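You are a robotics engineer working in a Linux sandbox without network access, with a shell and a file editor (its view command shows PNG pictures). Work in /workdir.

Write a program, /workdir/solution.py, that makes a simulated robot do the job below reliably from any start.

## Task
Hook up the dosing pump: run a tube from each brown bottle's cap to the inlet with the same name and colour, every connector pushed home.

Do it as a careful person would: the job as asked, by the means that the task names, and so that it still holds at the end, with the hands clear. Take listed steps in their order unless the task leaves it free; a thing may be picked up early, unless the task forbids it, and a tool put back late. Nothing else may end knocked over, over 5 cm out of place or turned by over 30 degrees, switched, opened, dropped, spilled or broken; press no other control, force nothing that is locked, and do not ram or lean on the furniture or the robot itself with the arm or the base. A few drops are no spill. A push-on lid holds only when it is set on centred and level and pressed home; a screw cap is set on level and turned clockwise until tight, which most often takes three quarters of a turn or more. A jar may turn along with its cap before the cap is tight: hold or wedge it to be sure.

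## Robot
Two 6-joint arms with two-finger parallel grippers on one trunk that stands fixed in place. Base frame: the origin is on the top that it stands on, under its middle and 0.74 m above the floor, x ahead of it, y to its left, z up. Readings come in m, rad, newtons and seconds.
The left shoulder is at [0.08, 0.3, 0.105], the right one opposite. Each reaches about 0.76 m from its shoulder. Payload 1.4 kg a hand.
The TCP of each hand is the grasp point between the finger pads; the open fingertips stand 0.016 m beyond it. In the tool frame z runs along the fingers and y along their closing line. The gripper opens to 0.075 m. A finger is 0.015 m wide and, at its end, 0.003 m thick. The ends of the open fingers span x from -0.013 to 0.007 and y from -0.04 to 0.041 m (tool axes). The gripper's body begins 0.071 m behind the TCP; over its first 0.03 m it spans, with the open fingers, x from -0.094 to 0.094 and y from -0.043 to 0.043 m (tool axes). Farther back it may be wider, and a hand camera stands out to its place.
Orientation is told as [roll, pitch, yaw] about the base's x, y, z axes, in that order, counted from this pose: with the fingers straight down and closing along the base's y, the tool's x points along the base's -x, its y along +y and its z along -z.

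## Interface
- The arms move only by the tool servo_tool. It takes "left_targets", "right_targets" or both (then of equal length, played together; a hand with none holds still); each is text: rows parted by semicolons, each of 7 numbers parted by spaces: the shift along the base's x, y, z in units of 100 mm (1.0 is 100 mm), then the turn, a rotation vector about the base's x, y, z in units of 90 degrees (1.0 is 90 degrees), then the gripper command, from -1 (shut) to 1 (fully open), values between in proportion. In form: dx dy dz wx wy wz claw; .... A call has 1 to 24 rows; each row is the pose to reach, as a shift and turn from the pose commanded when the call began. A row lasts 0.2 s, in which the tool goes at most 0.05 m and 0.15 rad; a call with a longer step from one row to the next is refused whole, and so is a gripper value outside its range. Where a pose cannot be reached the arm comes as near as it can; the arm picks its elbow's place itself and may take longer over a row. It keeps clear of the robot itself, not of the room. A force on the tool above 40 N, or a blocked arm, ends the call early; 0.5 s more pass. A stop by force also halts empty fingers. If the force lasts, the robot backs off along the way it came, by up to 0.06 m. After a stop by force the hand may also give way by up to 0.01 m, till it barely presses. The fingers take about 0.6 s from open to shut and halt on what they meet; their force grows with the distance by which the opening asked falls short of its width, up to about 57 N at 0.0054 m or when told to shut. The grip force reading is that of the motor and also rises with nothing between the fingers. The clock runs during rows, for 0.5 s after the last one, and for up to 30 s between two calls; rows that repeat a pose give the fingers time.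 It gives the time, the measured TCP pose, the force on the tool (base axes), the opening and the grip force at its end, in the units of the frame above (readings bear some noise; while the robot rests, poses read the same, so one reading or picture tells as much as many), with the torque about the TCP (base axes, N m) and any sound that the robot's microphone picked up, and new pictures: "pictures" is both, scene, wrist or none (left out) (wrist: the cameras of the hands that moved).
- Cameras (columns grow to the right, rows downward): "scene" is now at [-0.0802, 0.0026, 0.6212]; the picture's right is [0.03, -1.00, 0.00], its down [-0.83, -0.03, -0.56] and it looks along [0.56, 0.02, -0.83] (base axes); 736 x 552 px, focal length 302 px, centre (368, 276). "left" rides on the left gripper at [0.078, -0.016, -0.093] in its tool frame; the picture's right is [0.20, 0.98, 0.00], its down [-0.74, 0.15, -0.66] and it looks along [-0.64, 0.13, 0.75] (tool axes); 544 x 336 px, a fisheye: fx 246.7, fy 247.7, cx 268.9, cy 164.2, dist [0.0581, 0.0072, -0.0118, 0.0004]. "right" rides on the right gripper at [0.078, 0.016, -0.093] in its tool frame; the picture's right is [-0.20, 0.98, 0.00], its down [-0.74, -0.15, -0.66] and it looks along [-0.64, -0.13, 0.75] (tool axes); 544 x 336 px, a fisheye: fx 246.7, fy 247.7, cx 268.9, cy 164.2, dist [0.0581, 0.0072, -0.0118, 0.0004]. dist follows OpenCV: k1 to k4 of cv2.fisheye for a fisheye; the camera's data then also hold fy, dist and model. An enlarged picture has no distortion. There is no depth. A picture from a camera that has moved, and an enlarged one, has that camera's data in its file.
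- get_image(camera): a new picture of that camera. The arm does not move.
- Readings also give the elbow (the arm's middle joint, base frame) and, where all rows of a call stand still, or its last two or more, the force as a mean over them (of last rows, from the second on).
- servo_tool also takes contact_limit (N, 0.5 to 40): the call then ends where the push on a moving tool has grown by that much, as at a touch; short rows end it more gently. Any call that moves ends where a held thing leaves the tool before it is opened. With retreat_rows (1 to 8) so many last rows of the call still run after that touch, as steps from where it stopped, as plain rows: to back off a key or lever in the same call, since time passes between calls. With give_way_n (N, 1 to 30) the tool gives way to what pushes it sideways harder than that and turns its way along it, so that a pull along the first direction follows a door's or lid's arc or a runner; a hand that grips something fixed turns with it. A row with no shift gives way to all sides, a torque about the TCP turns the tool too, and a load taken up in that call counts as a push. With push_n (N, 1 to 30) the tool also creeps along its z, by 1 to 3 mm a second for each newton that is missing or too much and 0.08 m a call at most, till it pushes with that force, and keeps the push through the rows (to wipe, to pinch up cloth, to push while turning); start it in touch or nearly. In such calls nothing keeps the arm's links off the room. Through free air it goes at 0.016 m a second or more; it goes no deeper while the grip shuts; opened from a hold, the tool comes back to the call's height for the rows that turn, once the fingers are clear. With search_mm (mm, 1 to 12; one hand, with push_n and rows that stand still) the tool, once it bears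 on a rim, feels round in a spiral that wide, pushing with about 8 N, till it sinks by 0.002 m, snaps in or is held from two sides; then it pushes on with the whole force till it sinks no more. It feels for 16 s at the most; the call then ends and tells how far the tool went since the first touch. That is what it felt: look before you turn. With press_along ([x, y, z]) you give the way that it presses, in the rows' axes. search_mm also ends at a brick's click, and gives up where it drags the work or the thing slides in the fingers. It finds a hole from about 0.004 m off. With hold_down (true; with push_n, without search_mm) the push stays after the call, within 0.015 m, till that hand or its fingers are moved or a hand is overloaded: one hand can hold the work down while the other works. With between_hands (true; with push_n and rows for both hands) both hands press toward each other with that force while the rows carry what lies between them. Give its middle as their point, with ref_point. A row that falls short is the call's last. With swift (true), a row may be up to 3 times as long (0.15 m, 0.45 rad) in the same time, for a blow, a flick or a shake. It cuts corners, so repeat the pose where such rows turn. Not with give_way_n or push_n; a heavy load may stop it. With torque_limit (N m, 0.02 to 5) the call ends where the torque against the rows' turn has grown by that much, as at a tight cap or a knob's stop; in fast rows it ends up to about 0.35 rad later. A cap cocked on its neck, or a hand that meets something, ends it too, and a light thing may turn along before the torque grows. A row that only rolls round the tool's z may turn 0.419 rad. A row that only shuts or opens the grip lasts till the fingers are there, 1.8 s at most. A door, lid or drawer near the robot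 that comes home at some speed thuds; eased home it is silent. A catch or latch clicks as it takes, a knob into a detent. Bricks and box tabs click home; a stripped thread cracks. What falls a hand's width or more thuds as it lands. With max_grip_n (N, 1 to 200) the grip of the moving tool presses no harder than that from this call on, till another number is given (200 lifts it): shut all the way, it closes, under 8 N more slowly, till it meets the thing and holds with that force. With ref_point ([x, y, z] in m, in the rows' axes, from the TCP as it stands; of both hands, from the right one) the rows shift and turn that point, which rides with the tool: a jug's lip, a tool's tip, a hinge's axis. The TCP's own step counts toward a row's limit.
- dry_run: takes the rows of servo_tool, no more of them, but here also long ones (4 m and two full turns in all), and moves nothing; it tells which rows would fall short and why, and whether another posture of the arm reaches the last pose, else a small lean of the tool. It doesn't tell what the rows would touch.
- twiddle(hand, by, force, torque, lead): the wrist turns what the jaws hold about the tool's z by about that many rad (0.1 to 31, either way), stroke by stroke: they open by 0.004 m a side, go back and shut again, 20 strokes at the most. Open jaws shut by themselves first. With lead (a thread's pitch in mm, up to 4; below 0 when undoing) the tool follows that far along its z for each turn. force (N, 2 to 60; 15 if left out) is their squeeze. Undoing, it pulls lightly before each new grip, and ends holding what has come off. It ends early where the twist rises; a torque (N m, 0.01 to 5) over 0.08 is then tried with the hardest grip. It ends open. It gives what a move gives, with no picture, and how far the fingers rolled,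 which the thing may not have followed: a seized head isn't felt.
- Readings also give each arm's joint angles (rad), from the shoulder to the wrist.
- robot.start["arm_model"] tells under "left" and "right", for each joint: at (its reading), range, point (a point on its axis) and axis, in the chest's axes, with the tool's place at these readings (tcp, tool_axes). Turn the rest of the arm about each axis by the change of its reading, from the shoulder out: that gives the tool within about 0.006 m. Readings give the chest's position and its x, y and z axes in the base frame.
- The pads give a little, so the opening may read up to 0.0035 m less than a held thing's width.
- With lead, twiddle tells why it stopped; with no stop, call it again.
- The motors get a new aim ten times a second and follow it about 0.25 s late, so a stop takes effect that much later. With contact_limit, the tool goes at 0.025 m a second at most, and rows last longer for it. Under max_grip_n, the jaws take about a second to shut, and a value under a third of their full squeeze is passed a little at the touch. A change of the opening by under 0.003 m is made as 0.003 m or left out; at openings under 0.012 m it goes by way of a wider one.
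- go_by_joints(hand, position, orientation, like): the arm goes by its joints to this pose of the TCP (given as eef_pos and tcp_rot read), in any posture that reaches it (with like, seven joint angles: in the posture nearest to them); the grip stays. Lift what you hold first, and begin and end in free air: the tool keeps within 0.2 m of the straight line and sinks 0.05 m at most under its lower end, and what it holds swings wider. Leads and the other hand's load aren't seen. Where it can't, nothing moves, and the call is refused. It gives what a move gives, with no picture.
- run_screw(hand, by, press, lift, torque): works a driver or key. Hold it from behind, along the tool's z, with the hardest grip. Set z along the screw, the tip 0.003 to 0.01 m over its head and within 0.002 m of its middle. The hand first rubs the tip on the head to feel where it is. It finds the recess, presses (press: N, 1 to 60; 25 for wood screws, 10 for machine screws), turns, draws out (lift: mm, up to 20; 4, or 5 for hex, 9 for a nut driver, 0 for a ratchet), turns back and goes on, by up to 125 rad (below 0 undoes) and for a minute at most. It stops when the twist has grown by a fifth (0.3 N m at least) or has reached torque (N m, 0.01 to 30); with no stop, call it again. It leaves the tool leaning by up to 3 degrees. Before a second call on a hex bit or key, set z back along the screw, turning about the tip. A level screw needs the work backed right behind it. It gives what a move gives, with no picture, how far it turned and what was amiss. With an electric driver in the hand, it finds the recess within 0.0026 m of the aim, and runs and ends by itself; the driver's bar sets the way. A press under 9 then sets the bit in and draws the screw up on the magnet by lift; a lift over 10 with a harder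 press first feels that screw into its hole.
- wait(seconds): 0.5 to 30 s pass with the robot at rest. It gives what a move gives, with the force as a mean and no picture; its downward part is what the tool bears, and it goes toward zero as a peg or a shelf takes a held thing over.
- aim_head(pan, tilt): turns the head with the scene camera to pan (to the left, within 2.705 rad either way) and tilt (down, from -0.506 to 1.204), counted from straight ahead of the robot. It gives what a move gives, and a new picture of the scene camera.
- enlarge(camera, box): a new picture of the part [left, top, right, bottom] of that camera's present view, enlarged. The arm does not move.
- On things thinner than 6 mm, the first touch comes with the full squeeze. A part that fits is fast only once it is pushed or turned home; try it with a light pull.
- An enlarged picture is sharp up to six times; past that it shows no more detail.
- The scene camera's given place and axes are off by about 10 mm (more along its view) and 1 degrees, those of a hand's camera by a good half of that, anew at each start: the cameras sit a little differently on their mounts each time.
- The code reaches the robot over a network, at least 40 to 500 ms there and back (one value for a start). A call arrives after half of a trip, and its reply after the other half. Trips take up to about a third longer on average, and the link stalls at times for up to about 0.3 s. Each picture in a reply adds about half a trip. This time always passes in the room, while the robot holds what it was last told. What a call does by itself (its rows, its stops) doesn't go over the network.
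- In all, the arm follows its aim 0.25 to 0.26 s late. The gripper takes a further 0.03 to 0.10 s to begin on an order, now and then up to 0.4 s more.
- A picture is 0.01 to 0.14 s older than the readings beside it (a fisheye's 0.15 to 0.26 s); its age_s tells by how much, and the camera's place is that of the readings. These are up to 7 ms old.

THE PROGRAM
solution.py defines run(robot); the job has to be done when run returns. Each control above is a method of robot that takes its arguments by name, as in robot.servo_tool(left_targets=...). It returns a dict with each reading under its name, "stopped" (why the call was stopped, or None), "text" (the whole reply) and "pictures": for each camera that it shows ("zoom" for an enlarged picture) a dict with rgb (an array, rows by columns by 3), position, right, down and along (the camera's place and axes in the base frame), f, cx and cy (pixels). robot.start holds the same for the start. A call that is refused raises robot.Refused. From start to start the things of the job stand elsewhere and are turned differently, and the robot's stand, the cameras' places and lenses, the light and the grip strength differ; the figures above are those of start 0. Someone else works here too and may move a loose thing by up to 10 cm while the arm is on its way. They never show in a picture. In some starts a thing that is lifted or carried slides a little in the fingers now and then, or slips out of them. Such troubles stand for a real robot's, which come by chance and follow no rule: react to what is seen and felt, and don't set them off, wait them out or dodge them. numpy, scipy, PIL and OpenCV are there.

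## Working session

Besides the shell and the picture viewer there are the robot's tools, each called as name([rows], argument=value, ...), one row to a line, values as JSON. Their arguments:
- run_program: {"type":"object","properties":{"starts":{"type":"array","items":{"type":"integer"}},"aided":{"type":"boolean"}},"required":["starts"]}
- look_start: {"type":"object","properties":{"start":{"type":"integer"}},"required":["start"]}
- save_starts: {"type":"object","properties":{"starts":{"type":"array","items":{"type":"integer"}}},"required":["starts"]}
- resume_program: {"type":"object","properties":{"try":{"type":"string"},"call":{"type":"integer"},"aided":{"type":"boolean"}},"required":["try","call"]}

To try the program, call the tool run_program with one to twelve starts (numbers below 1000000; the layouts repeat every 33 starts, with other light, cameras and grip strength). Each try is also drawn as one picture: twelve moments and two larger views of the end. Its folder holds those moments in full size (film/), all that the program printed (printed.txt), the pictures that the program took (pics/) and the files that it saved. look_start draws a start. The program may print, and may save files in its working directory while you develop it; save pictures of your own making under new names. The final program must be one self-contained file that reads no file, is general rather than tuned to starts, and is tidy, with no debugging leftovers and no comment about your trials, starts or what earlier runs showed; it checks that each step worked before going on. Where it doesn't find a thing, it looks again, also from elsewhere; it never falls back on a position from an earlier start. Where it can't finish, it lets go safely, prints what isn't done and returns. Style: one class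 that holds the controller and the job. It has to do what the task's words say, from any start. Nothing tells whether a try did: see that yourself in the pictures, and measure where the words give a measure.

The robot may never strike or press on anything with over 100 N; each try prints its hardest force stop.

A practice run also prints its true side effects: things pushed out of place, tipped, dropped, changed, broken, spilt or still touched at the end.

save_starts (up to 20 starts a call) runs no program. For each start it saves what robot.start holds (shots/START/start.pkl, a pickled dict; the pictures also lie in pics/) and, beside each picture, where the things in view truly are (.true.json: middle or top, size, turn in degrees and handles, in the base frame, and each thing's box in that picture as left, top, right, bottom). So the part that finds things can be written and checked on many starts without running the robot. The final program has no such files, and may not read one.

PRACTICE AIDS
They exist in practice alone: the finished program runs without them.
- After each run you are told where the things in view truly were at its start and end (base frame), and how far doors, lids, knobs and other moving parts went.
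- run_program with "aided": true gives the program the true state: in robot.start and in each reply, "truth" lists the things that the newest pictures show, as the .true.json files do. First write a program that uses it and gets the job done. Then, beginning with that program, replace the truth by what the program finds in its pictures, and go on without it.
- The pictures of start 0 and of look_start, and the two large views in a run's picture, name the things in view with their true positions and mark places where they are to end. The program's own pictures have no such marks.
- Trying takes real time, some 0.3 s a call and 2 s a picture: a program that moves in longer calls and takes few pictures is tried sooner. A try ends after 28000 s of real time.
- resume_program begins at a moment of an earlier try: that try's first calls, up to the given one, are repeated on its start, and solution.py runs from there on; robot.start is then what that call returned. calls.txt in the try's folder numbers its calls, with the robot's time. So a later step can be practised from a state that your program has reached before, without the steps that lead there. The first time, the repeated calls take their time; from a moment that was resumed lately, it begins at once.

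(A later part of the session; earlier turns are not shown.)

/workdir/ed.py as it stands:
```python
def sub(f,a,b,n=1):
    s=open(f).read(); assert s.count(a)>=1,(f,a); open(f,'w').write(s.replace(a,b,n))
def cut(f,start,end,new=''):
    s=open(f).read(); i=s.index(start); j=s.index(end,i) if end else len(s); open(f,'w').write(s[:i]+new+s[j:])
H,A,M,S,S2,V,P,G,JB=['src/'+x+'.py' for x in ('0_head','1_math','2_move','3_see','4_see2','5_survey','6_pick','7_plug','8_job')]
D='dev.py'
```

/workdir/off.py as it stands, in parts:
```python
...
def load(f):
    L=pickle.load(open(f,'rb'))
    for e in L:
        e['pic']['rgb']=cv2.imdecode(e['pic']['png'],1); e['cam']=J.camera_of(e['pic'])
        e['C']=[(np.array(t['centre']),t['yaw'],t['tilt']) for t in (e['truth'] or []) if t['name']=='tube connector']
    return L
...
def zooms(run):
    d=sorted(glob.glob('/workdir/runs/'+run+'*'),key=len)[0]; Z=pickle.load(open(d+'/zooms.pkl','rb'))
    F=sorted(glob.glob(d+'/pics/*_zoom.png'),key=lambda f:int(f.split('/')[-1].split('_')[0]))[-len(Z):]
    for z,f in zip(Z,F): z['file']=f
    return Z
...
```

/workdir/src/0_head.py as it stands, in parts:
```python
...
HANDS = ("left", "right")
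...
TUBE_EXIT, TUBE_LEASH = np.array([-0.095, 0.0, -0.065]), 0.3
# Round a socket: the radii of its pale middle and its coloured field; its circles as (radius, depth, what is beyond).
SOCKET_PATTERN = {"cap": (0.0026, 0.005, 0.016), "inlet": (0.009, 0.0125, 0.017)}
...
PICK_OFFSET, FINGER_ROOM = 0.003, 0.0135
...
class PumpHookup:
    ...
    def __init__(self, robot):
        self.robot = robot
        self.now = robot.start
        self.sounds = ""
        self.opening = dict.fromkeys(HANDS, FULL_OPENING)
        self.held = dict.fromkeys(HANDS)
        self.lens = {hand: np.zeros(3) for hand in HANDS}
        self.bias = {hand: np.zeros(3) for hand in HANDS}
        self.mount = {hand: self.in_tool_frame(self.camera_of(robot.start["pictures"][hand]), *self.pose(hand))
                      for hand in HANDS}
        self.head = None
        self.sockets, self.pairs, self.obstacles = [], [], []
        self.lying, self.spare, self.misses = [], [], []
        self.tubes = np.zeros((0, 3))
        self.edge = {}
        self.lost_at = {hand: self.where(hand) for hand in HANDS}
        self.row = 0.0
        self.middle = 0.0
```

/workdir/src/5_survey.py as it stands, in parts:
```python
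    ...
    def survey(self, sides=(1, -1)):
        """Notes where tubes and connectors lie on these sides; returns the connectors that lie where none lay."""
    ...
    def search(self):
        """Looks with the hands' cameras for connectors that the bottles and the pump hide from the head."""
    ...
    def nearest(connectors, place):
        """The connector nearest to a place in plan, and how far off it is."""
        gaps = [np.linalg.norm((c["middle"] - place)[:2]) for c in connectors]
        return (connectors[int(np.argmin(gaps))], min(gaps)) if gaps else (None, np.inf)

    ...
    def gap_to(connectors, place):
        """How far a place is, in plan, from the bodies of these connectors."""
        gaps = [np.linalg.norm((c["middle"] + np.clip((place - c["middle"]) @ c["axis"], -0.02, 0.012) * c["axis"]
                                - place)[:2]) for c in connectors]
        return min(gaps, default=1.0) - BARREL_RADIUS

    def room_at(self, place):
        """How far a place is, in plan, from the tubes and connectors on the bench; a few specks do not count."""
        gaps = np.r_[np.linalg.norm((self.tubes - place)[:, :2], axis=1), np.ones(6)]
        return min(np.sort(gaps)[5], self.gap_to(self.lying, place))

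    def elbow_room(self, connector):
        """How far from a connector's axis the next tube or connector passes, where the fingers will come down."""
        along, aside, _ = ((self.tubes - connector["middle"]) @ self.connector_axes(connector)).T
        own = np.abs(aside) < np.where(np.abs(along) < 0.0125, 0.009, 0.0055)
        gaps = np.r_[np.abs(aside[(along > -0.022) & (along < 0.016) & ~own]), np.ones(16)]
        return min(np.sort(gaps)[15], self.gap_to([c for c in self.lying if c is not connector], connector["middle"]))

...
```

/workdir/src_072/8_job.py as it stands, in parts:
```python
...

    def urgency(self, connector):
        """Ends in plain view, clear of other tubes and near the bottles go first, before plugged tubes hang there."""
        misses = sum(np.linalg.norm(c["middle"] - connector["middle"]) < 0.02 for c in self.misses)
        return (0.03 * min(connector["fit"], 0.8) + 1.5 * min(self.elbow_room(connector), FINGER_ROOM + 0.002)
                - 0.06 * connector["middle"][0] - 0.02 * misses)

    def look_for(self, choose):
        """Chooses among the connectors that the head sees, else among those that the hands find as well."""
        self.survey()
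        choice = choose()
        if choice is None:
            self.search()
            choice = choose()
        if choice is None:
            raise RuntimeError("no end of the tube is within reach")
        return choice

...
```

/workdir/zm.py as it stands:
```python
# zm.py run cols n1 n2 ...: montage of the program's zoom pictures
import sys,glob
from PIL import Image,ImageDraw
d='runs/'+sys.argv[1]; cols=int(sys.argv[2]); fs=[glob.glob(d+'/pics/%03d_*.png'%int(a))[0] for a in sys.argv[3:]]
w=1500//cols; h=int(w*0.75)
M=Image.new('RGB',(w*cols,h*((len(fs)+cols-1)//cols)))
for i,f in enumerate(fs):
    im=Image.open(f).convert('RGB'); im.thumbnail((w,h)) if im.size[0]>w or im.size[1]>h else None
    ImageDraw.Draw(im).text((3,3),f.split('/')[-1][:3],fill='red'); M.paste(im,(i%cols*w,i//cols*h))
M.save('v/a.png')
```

View /workdir/v/a.png

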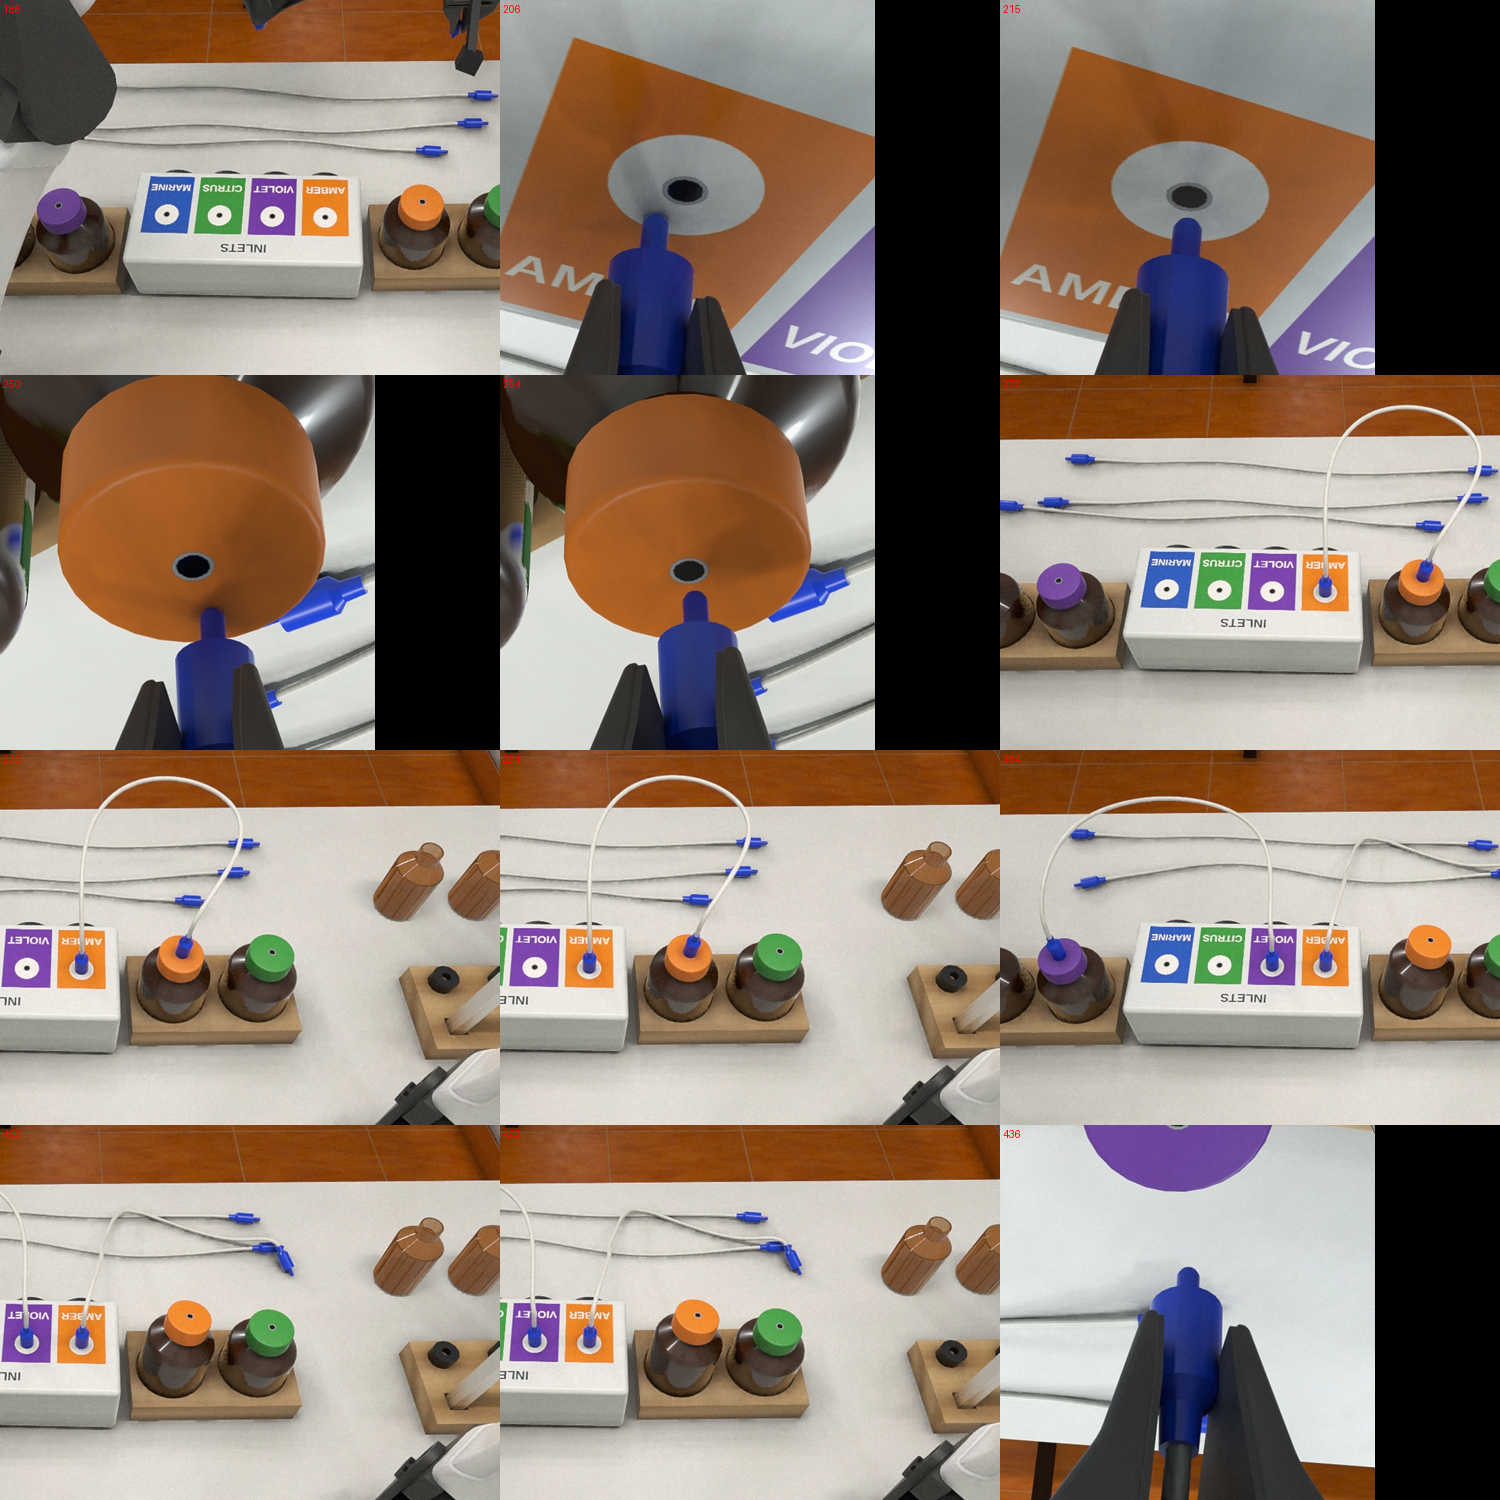

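```bash
cd /workdir && python3 zm.py 072_start104 3 285 290 309 314 319 390 391 397 412 && ls runs/072_start104/film && sed -n '244,346p' runs/072_start104/calls.txt | awk '{printf "%s:%.1f:%s ", $1,$2,substr($4,1,3)}'
```

```text
00_0s.png
01_24s.png
02_63s.png
03_86s.png
04_125s.png
05_162s.png
06_229s.png
07_287s.png
08_396s.png
09_494s.png
10_644s.png
11_690s.png
244:361.6:enl 245:367.7:ser 246:368.6:ser 247:369.7:ser 248:369.9:enl 249:371.6:ser 250:372.7:ser 251:372.9:enl 252:374.1:ser 253:374.2:enl 254:375.4:ser 255:376.5:ser 256:377.6:ser 257:379.3:ser 258:380.6:ser 259:382.1:ser 260:383.6:ser 261:384.9:ser 262:386.2:ser 263:387.9:ser 264:390.4:ser 265:395.9:ser 266:397.4:ser 267:400.1:wai 268:405.6:ser 269:409.7:ser 270:409.8:enl 271:415.9:ser 272:416.9:ser 273:418.0:ser 274:418.2:enl 275:419.8:ser 276:420.0:enl 277:421.4:ser 278:422.4:ser 279:422.6:enl 280:424.0:ser 281:425.1:ser 282:426.2:ser 283:427.3:ser 284:428.4:ser 285:429.5:ser 286:430.6:ser 287:431.6:ser 288:433.6:ser 289:434.9:ser 290:436.4:ser 291:437.9:ser 292:439.2:ser 293:440.5:ser 294:442.2:ser 295:444.7:ser 296:450.3:ser 297:451.4:ser 298:456.1:ser 299:458.2:ser 300:458.3:enl 301:460.6:ser 302:461.7:ser 303:464.9:ser 304:466.2:ser 305:467.3:ser 306:469.4:ser 307:470.4:ser 308:471.5:ser 309:472.6:ser 310:473.7:ser 311:474.8:ser 312:475.9:ser 313:477.2:ser 314:479.3:ser 315:480.9:ser 316:482.5:ser 317:484.1:ser 318:485.4:ser 319:486.6:ser 320:486.8:enl 321:489.2:ser 322:493.7:ser 323:495.6:ser 324:495.8:enl 325:497.8:ser 326:498.9:ser 327:501.6:ser 328:502.9:ser 329:504.0:ser 330:506.1:ser 331:507.2:ser 332:508.3:ser 333:509.4:ser 334:510.5:ser 335:511.6:ser 336:512.6:ser 337:514.0:ser 338:515.8:ser 339:517.4:ser 340:519.0:ser 341:520.7:ser 342:522.3:ser 343:523.9:ser 344:525.2:ser 345:526.5:ser 346:526.7:enl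 
```

View /workdir/v/a.png

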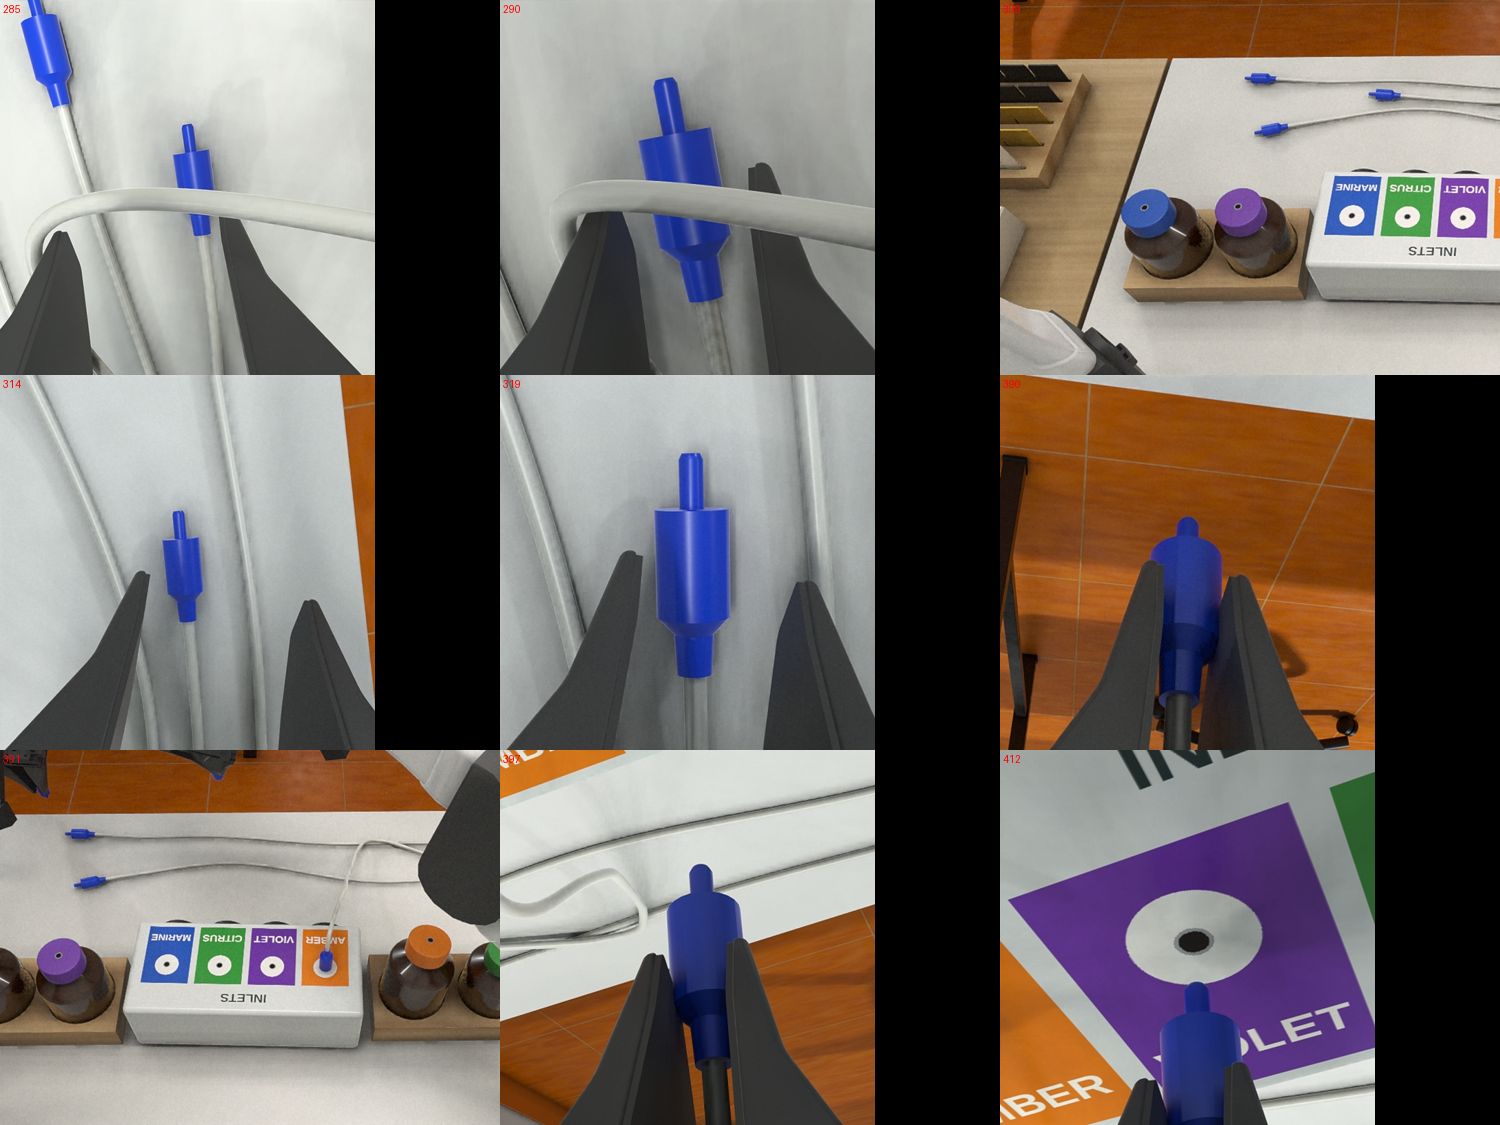

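```bash
cd /workdir && python3 zm.py 072_start111 3 295 319 395 414 464 543 544 552 568 576 591 640
```

```text
(no output)
```

View /workdir/v/a.png

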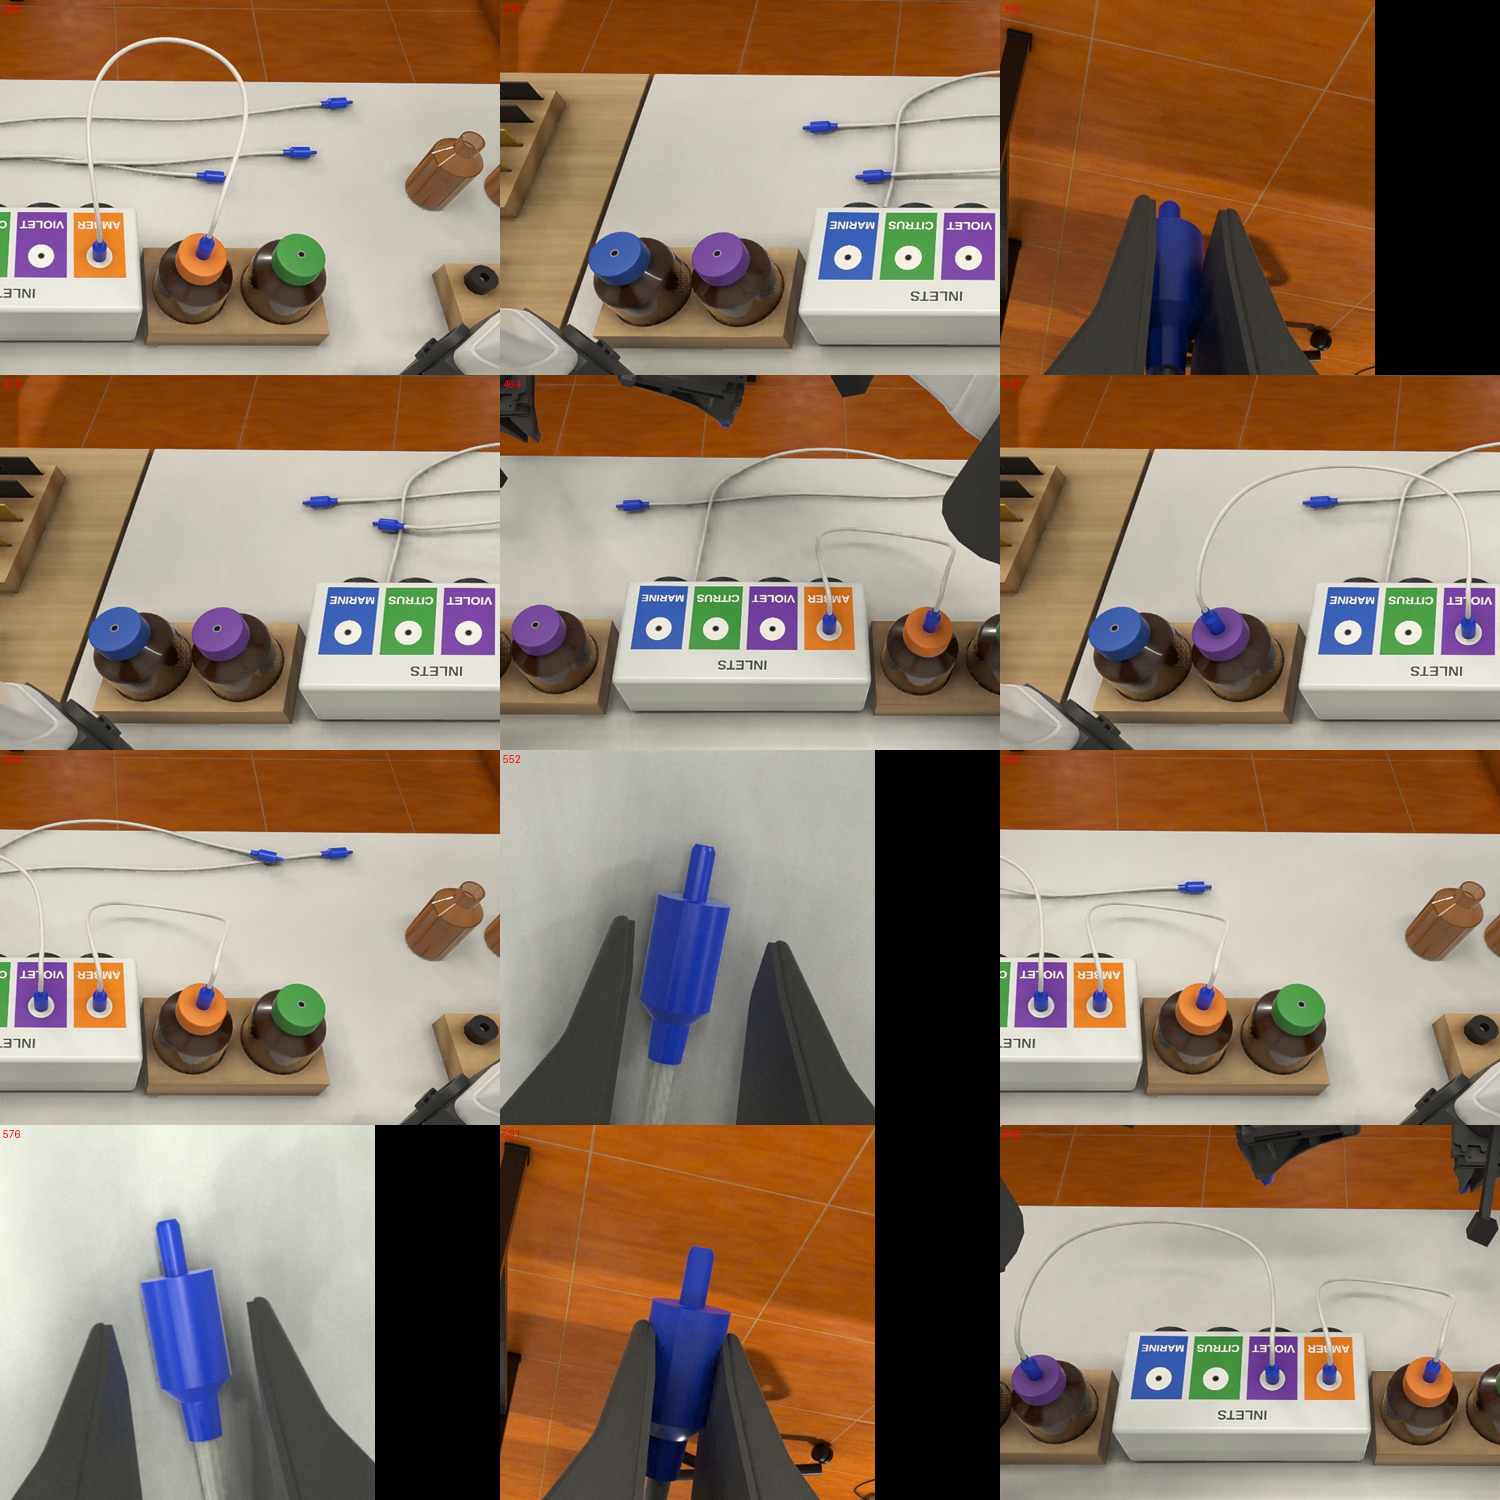

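```bash
cd /workdir && python3 - <<'E'
import pickle,json
Z=pickle.load(open('runs/071_start75/zooms.pkl','rb'))
z=[z for z in Z if z['caller']==['survey']][3]
for t in z['truth']:
    if 'tube' in t['name']: print({k:v for k,v in t.items() if k!='box'})
E
cat lo.py | head -40; ls runs | sed 's/_start.*//' | uniq -c | tail -12 | tr '\n' ' '
```

```text
{'name': 'feed tube', 'centre': [0.383, 0.066, 0.003], 'corners': [[0.381, 0.296, 0.006], [0.385, -0.164, 0.006], [0.385, -0.164, 0.006], [0.381, 0.296, 0.006]], 'top_z': 0.006}
{'name': 'tube connector', 'centre': [0.385, -0.181, 0.006], 'size': [0.012, 0.012, 0.036], 'yaw': 0.0, 'tilt': 90, 'foot_top_z': [-0.002, 0.014]}
{'name': 'tube connector', 'centre': [0.381, 0.313, 0.006], 'size': [0.012, 0.012, 0.036], 'yaw': -180.0, 'tilt': 90, 'foot_top_z': [-0.002, 0.014]}
{'name': 'feed tube', 'centre': [0.36, -0.019, 0.003], 'corners': [[0.362, 0.211, 0.006], [0.36, -0.249, 0.006], [0.36, -0.249, 0.006], [0.362, 0.211, 0.006]], 'top_z': 0.006}
{'name': 'tube connector', 'centre': [0.36, -0.266, 0.006], 'size': [0.012, 0.012, 0.036], 'yaw': 0.0, 'tilt': 90, 'foot_top_z': [-0.002, 0.014]}
{'name': 'tube connector', 'centre': [0.362, 0.228, 0.006], 'size': [0.012, 0.012, 0.036], 'yaw': 180.0, 'tilt': 90, 'foot_top_z': [-0.002, 0.014]}
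{'name': 'feed tube', 'centre': [0.293, -0.059, 0.003], 'corners': [[0.294, 0.172, 0.006], [0.29, -0.288, 0.006], [0.29, -0.288, 0.006], [0.294, 0.172, 0.006]], 'top_z': 0.006}
{'name': 'tube connector', 'centre': [0.29, -0.305, 0.006], 'size': [0.012, 0.012, 0.036], 'yaw': -1.0, 'tilt': 90, 'foot_top_z': [-0.002, 0.014]}
{'name': 'tube connector', 'centre': [0.295, 0.189, 0.006], 'size': [0.012, 0.012, 0.036], 'yaw': 179.0, 'tilt': 90, 'foot_top_z': [-0.002, 0.014]}
{'name': 'feed tube', 'centre': [0.248, 0.086, 0.003], 'corners': [[0.232, -0.144, 0.006], [0.232, -0.144, 0.006], [0.263, 0.315, 0.006], [0.263, 0.315, 0.006]], 'top_z': 0.006}
{'name': 'tube connector', 'centre': [0.231, -0.161, 0.006], 'size': [0.012, 0.012, 0.036], 'yaw': -4.0, 'tilt': 90, 'foot_top_z': [-0.002, 0.014]}
{'name': 'tube connector', 'centre': [0.264, 0.332, 0.006], 'size': [0.012, 0.012, 0.036], 'yaw': 176.0, 'tilt': 90, 'foot_top_z': [-0.002, 0.014]}
import re,glob,sys
for f in sorted(glob.glob('runs/%s*/log.txt'%sys.argv[1])):
    L=open(f).read().splitlines(); out=[]
    for i,l in enumerate(L):
        m=re.search(r'lay_out (\w)\w+ \((\S+) (\S+)\)',l)
        if m:
            e=re.findall(r'\*\((\S+) (\S+)\)\S+/r(\d+)',L[i+1]+L[min(i+2,len(L)-1)])
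            out.append('%s%d>%s'%(m[1],float(m[2]),','.join('%d/r%s'%(float(a),c) for a,b,c in e) or '-'))
        if ' share ' in l: out.append('|')
    print(f[5:-8],' '.join(out))
      1 061      12 062      12 063       1 064       1 065       1 066       2 067       1 068      12 069       1 070      12 071      12 072 
```

```bash
cd /workdir && cat > sp.py <<'E'
# sp.py NNN...: how far spare tubes moved between the picks of first ends
import pickle,glob,re,sys,numpy as np
rows=[]
for pre in sys.argv[1:]:
  for d in sorted(glob.glob('runs/%s_*'%pre)):
    Z=pickle.load(open(d+'/zooms.pkl','rb')); L=open(d+'/log.txt').read().splitlines()
    S=[z for z in Z if z['caller']==['survey']]
    two=[(b['n'],a['truth']+b['truth']) for a,b in zip(S,S[1:]) if b['n']==a['n']+1][1:]
    row=0.225 if 'pairs' in open(d+'/log.txt').read() and float(re.search(r"pairs \[\('\((\S+)",open(d+'/log.txt').read())[1])>200 else 0.175
    st=[]
    for n,T in two:
        tubes={tuple(t['centre']):t for t in T if t['name']=='feed tube' and t['centre'][2]<0.02}
        C=np.array(sorted({tuple(t['centre']) for t in T if t['name']=='tube connector' and t['centre'][2]<0.03}))
        p=next((l for l in L if int(l.split()[0])>=n and ' pick ' in l),None)
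        if p: m=re.search(r'pick (\w)\w+ \((\S+) (\S+)',p); st.append((n,list(tubes.values()),C,m[1],np.array([float(m[2]),float(m[3])])/1e3))
    out=[]
    for (n,tubes,C,h,p),(n2,t2,C2,_,_) in zip(st,st[1:]):
        if not len(C2) or not tubes: continue
        ends=[]
        for t in tubes:
            c=np.array(t['corners'])[:,:2]; c=c[np.argsort(c[:,1])]; ends.append((c[:2].mean(0),c[2:].mean(0),t['centre'][2],t['top_z']))
        k=int(np.argmin([min(np.linalg.norm(e[0]-p),np.linalg.norm(e[1]-p)) for e in ends]))
        cross=''
        for j,e in enumerate(ends):
            if j==k: continue
            a=ends[k]; lo,hi=max(a[0][1],e[0][1]),min(a[1][1],e[1][1]); f=lambda t,y:np.interp(y,[t[0][1],t[1][1]],[t[0][0],t[1][0]])
            if (f(a,lo)-f(e,lo))*(f(a,hi)-f(e,hi))<0: cross+='U' if e[3]>a[3] else 'O' if e[3]<a[3] else '?'
        mv=max(np.linalg.norm(C[:,:2]-c[:2],axis=1).min() for c in C2)
        out.append('%d%s%.0f%s:%.0f'%(5-len(tubes),h,(p[0]-row)*100,cross,mv*100)); rows.append((5-len(tubes),h,cross,mv))
    print(d[5:].replace('_start','/'),' '.join(out),end=' | ')
print()
for c in ('','U','O','?'):
    m=np.array([r[3] for r in rows if (c in r[2] if c else not r[2])]); print(repr(c),len(m),(m>0.02).sum(),(m>0.05).sum(),(m>0.1).sum())
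E
python3 sp.py 062 063 069 071
```

```text
062/34 1l6:1 2l12?:2 3r12:0 | 062/42 1l10:0 2r12:0 3r19:0 | 062/44 1r11:0 2r8:0 3l19:0 | 062/45 1r13:0 2r13U:14 3l19U:3 | 062/46 1l14?:0 2r16?:0 3l18:0 | 062/47 1r9U?:1 2l17?:0 3l19:0 | 062/48 1r4O:0 2l11:0 3l16:0 | 062/49 1r7:0 2l11:0 3r15:0 | 062/50 1l8??:0 2r15:0 3l15:0 | 062/53 1r11:0 2l14:0 3r12:0 | 062/54 1r11:0 2r15?:0 3r13:0 | 062/55 1r9:0 2l15:0 3l20:0 | 063/42 1l10:0 2r12:0 3r19:0 | 063/44 1r11:0 2r8:0 3l19:0 | 063/56 1l10?:0 2r13:0 3l14O:0 | 063/57 1l16:0 2l17:0 3l20:0 4l9:10 | 063/58 1r9?:0 2l11?:0 3r16:0 | 063/59 1r9:0 2r13:4 3r15:0 | 063/60 1l12:0 2l16:0 3l20:0 | 063/61 1l7:0 2r6?:0 3r11:0 4l18:12 4l11:6 4l14:0 | 063/62 1r12:18 2l14:0 3l16:0 | 063/63 1l11?:1 2l7:0 3l17?:0 | 063/64 1l12:0 2l14:0 3l18:0 | 063/65 1r6??:1 2l8?:11 3l13:0 | 069/66 1r10?:0 2l9:0 3l13:0 | 069/67 1l8:0 2l14?:0 3r14:0 | 069/68 1r8?:3 2r15:0 3l15:0 | 069/69 1r12?:0 2l15:0 3r21:0 | 069/70 1r6OOO:0 2r13:0 3l17:0 | 069/71 1l8:0 2r13:5 3l14:0 | 069/72 1l9:0 2r10:0 3r11:0 | 069/73 1l13?:0 2r5:0 3r14:0 | 069/74 1r11?:0 2l10:0 3r16:0 | 069/76 1r6:0 2r13:0 3l15:0 | 069/78 1r14:0 2l16O:9 3l20:0 | 069/79 1l12?:0 2r14?:0 3l16:0 | 071/75 1l9:0 2r11:0 3r18:0 | 071/80 1r10U?:1 2l18?:0 3l19:1 | 071/81 1r6O:0 2l13:0 3l18:0 | 071/82 1r9:0 2l14:0 3r17:0 | 071/83 1r9?:1 2l12?:0 3r20:0 | 071/84 1r7:1 2l9:0 3r15?:0 | 071/85 1r13:0 2r16:0 3l22:0 | 071/86 1l6:0 2r8:0 3l10:0 | 071/87 1r9:0 2r12:0 3r13?:0 | 071/88 1r10:0 2l16:0 3l20:0 | 071/89 1l6?:0 2r11:0 3l14U:1 | 071/92 1r10:0 2l9:4 3r14:0 | 
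'' 110 7 4 2
'U' 5 2 1 1
'O' 5 1 1 0
'?' 30 2 1 1
```

```bash
cd /workdir && cat > lp.py <<'E'
# plan extent of the plugged loops at the surveys
import pickle,glob,re,sys,numpy as np
R={}
for pre in sys.argv[1:]:
  for d in sorted(glob.glob('runs/%s_*'%pre)):
    Z=pickle.load(open(d+'/zooms.pkl','rb')); txt=open(d+'/log.txt').read()
    row=0.225 if float(re.search(r"pairs \[\('\((\S+)",txt)[1])>200 else 0.175
    S=[z for z in Z if z['caller']==['survey']]
    for z in S:
        T=z['truth']; n=None
        for i,t in enumerate(T):
            if t['name']=='feed tube':
                cs=[]
                for u in T[i+1:i+3]:
                    if u['name']!='tube connector': break
                    cs.append(u['centre'])
                caps=[c for c in cs if abs(c[2]-0.113)<0.002]
                if caps:
                    c=np.array(t['corners']); R.setdefault(round(caps[0][1],2),{})[(d,tuple(t['centre']))]=(c[:,0].max()-row,c[:,1].min(),c[:,1].max(),t['top_z'],c[:,2].min(),c[np.argmax(c[:,0]),1],c[np.argmax(c[:,0]),2])
for k,v in sorted(R.items()):
    a=np.array(list(v.values())); 
    if len(a)>5: print(k,len(a)); print(np.percentile(a,[2,25,50,75,98],axis=0).round(3))
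print(t)
E
python3 lp.py 069 071
```

```text
-0.2 37
[[ 0.072 -0.195  0.068  0.164  0.103 -0.149  0.148]
 [ 0.088 -0.195  0.073  0.182  0.103 -0.132  0.177]
 [ 0.091 -0.195  0.075  0.189  0.103  0.035  0.185]
 [ 0.097 -0.195  0.076  0.195  0.103  0.041  0.194]
 [ 0.107 -0.194  0.078  0.216  0.104  0.044  0.204]]
-0.12 124
[[ 0.123 -0.147 -0.031  0.153  0.06  -0.141  0.062]
 [ 0.138 -0.135 -0.025  0.158  0.102 -0.102  0.105]
 [ 0.149 -0.118 -0.023  0.164  0.103 -0.063  0.13 ]
 [ 0.155 -0.115 -0.014  0.171  0.103 -0.044  0.154]
 [ 0.165 -0.115  0.022  0.201  0.104 -0.001  0.199]]
0.21 69
[[0.086 0.015 0.214 0.156 0.093 0.02  0.107]
 [0.112 0.023 0.215 0.169 0.103 0.033 0.137]
 [0.124 0.024 0.215 0.187 0.103 0.052 0.178]
 [0.132 0.026 0.215 0.207 0.103 0.164 0.203]
 [0.147 0.028 0.215 0.233 0.111 0.193 0.221]]
{'name': 'scent card', 'centre': [0.275, 0.525, 0.033], 'size': [0.085, 0.001, 0.058], 'yaw': 90.0, 'tilt': 0, 'foot_top_z': [0.004, 0.062]}
```

```bash
cd /workdir && python3 - <<'E'
from ed import *
sub(H,'''# Round a socket: the radii''','''# How far a plugged tube arches forward, less this share of the distance between its sockets.
LOOP_REACH, LOOP_SHORTENING = 0.19, 0.3
# Round a socket: the radii''')
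sub(H,'''        self.lying, self.spare, self.misses = [], [], []
''','''        self.lying, self.undisturbed, self.spare, self.misses = [], [], [], []
''')
sub(V,'''    def room_at(self, place):
        """How far a place is, in plan, from the tubes and connectors on the bench; a few specks do not count."""
        gaps = np.r_[np.linalg.norm((self.tubes - place)[:, :2], axis=1), np.ones(6)]
        return min(np.sort(gaps)[5], self.gap_to(self.lying, place))
''','''    def loop_gap(self, place):
        """How far a place is, in plan, from the loops of the plugged tubes, in which fingers could get caught."""
        gaps = [1.0]
        for cap, inlet in self.pairs:
            if cap["plugged"] and inlet["plugged"]:
                span = np.linalg.norm(cap["place"] - inlet["place"])
                ahead, aside, _ = place - (cap["place"] + inlet["place"]) / 2
                gaps.append(np.hypot(max(ahead - LOOP_REACH + LOOP_SHORTENING * span, 0), max(abs(aside) - span / 2, 0)))
        return min(gaps)

    def room_at(self, place):
        """How far a place is, in plan, from the tubes and connectors; a few specks do not count."""
        gaps = np.r_[np.linalg.norm((self.tubes - place)[:, :2], axis=1), np.ones(6)]
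        return min(np.sort(gaps)[5], self.gap_to(self.lying, place), self.loop_gap(place) + 0.01)
''')
cut(JB,'    def urgency','    def look_for','''    def urgency(self, connector):
        """How soon an end should be taken.

        It should be in plain view and clear of the other tubes and of the plugged loops. A tube that has been
        moved lies on top of the rest; of the others, those near the bottles go first, before loops hang there.
        """
        place = connector["middle"]
        misses = sum(np.linalg.norm(c["middle"] - place) < 0.02 for c in self.misses)
        return (0.03 * min(connector["fit"], 0.8) + 1.5 * min(self.elbow_room(connector), FINGER_ROOM + 0.002)
                + 0.4 * min(self.loop_gap(place), 0.1) + 0.025 * (self.nearest(self.undisturbed, place)[1] > 0.03)
                - 0.06 * place[0] - 0.02 * misses)

''')
sub(JB,'''        self.survey()
        for hand in HANDS:
            self.calibrate_lens''','''        self.undisturbed = self.survey()
        for hand in HANDS:
            self.calibrate_lens''')
E
cat off.py | head -30; cat runs/072_start104/pics/498_zoom.json
```

```text
import pickle,glob,cv2,numpy as np,time
np.set_printoptions(precision=4,suppress=True,linewidth=170)
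G={}
exec(''.join(open(f).read() for f in sorted(glob.glob('/workdir/src/[0-8]*.py'))),G); globals().update(G)
J=PumpHookup.__new__(PumpHookup)
def load(f):
    L=pickle.load(open(f,'rb'))
    for e in L:
        e['pic']['rgb']=cv2.imdecode(e['pic']['png'],1); e['cam']=J.camera_of(e['pic'])
        e['C']=[(np.array(t['centre']),t['yaw'],t['tilt']) for t in (e['truth'] or []) if t['name']=='tube connector']
    return L
def draw(im,cam,c,a,col=(0,0,255)):
    u=J.unit(np.cross(a,c-cam['place'])); ring=J.circle(24)[:,:2]@np.array([u,np.cross(a,u)])
    for part in CONNECTOR:
        P=J.project(cam,np.concatenate([c+s*a+r*ring for s,r in part])); P=P[ConvexHull(P).vertices]
        cv2.polylines(im,[(P*16).round().astype(np.int32)],True,col,1,cv2.LINE_AA,4)
def bgr(cam): return cam['rgb'][...,::-1].astype(np.uint8).copy()
def sheet(ims,cols,h,out='v/a.png'):
    ims=[cv2.resize(i,None,fx=h/i.shape[0],fy=h/i.shape[0],interpolation=cv2.INTER_AREA)[:h] for i in ims]
    rows=[np.hstack(ims[i:i+cols]) for i in range(0,len(ims),cols)]; w=max(r.shape[1] for r in rows)
    cv2.imwrite(out,np.vstack([np.pad(r,((0,0),(0,w-r.shape[1]),(0,0))) for r in rows]))
def zooms(run):
    d=sorted(glob.glob('/workdir/runs/'+run+'*'),key=len)[0]; Z=pickle.load(open(d+'/zooms.pkl','rb'))
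    F=sorted(glob.glob(d+'/pics/*_zoom.png'),key=lambda f:int(f.split('/')[-1].split('_')[0]))[-len(Z):]
    for z,f in zip(Z,F): z['file']=f
    return Z
def zcam(z,lens=True):
    pic=dict(z['pic'],rgb=cv2.imread(z['file'])[...,::-1])
    return J.camera_of(pic,z['pose'][1]@z['lens'] if z['pose'] and lens else 0.0)
{"position": [-0.0821, -0.0001, 0.6191], "right": [-0.0011, -1.0, 0.0], "down": [-0.841, 0.001, -0.541], "along": [0.541, -0.0006, -0.841], "f": 985.3, "cx": 100.6, "cy": 270.2, "age_s": 0.019}
```

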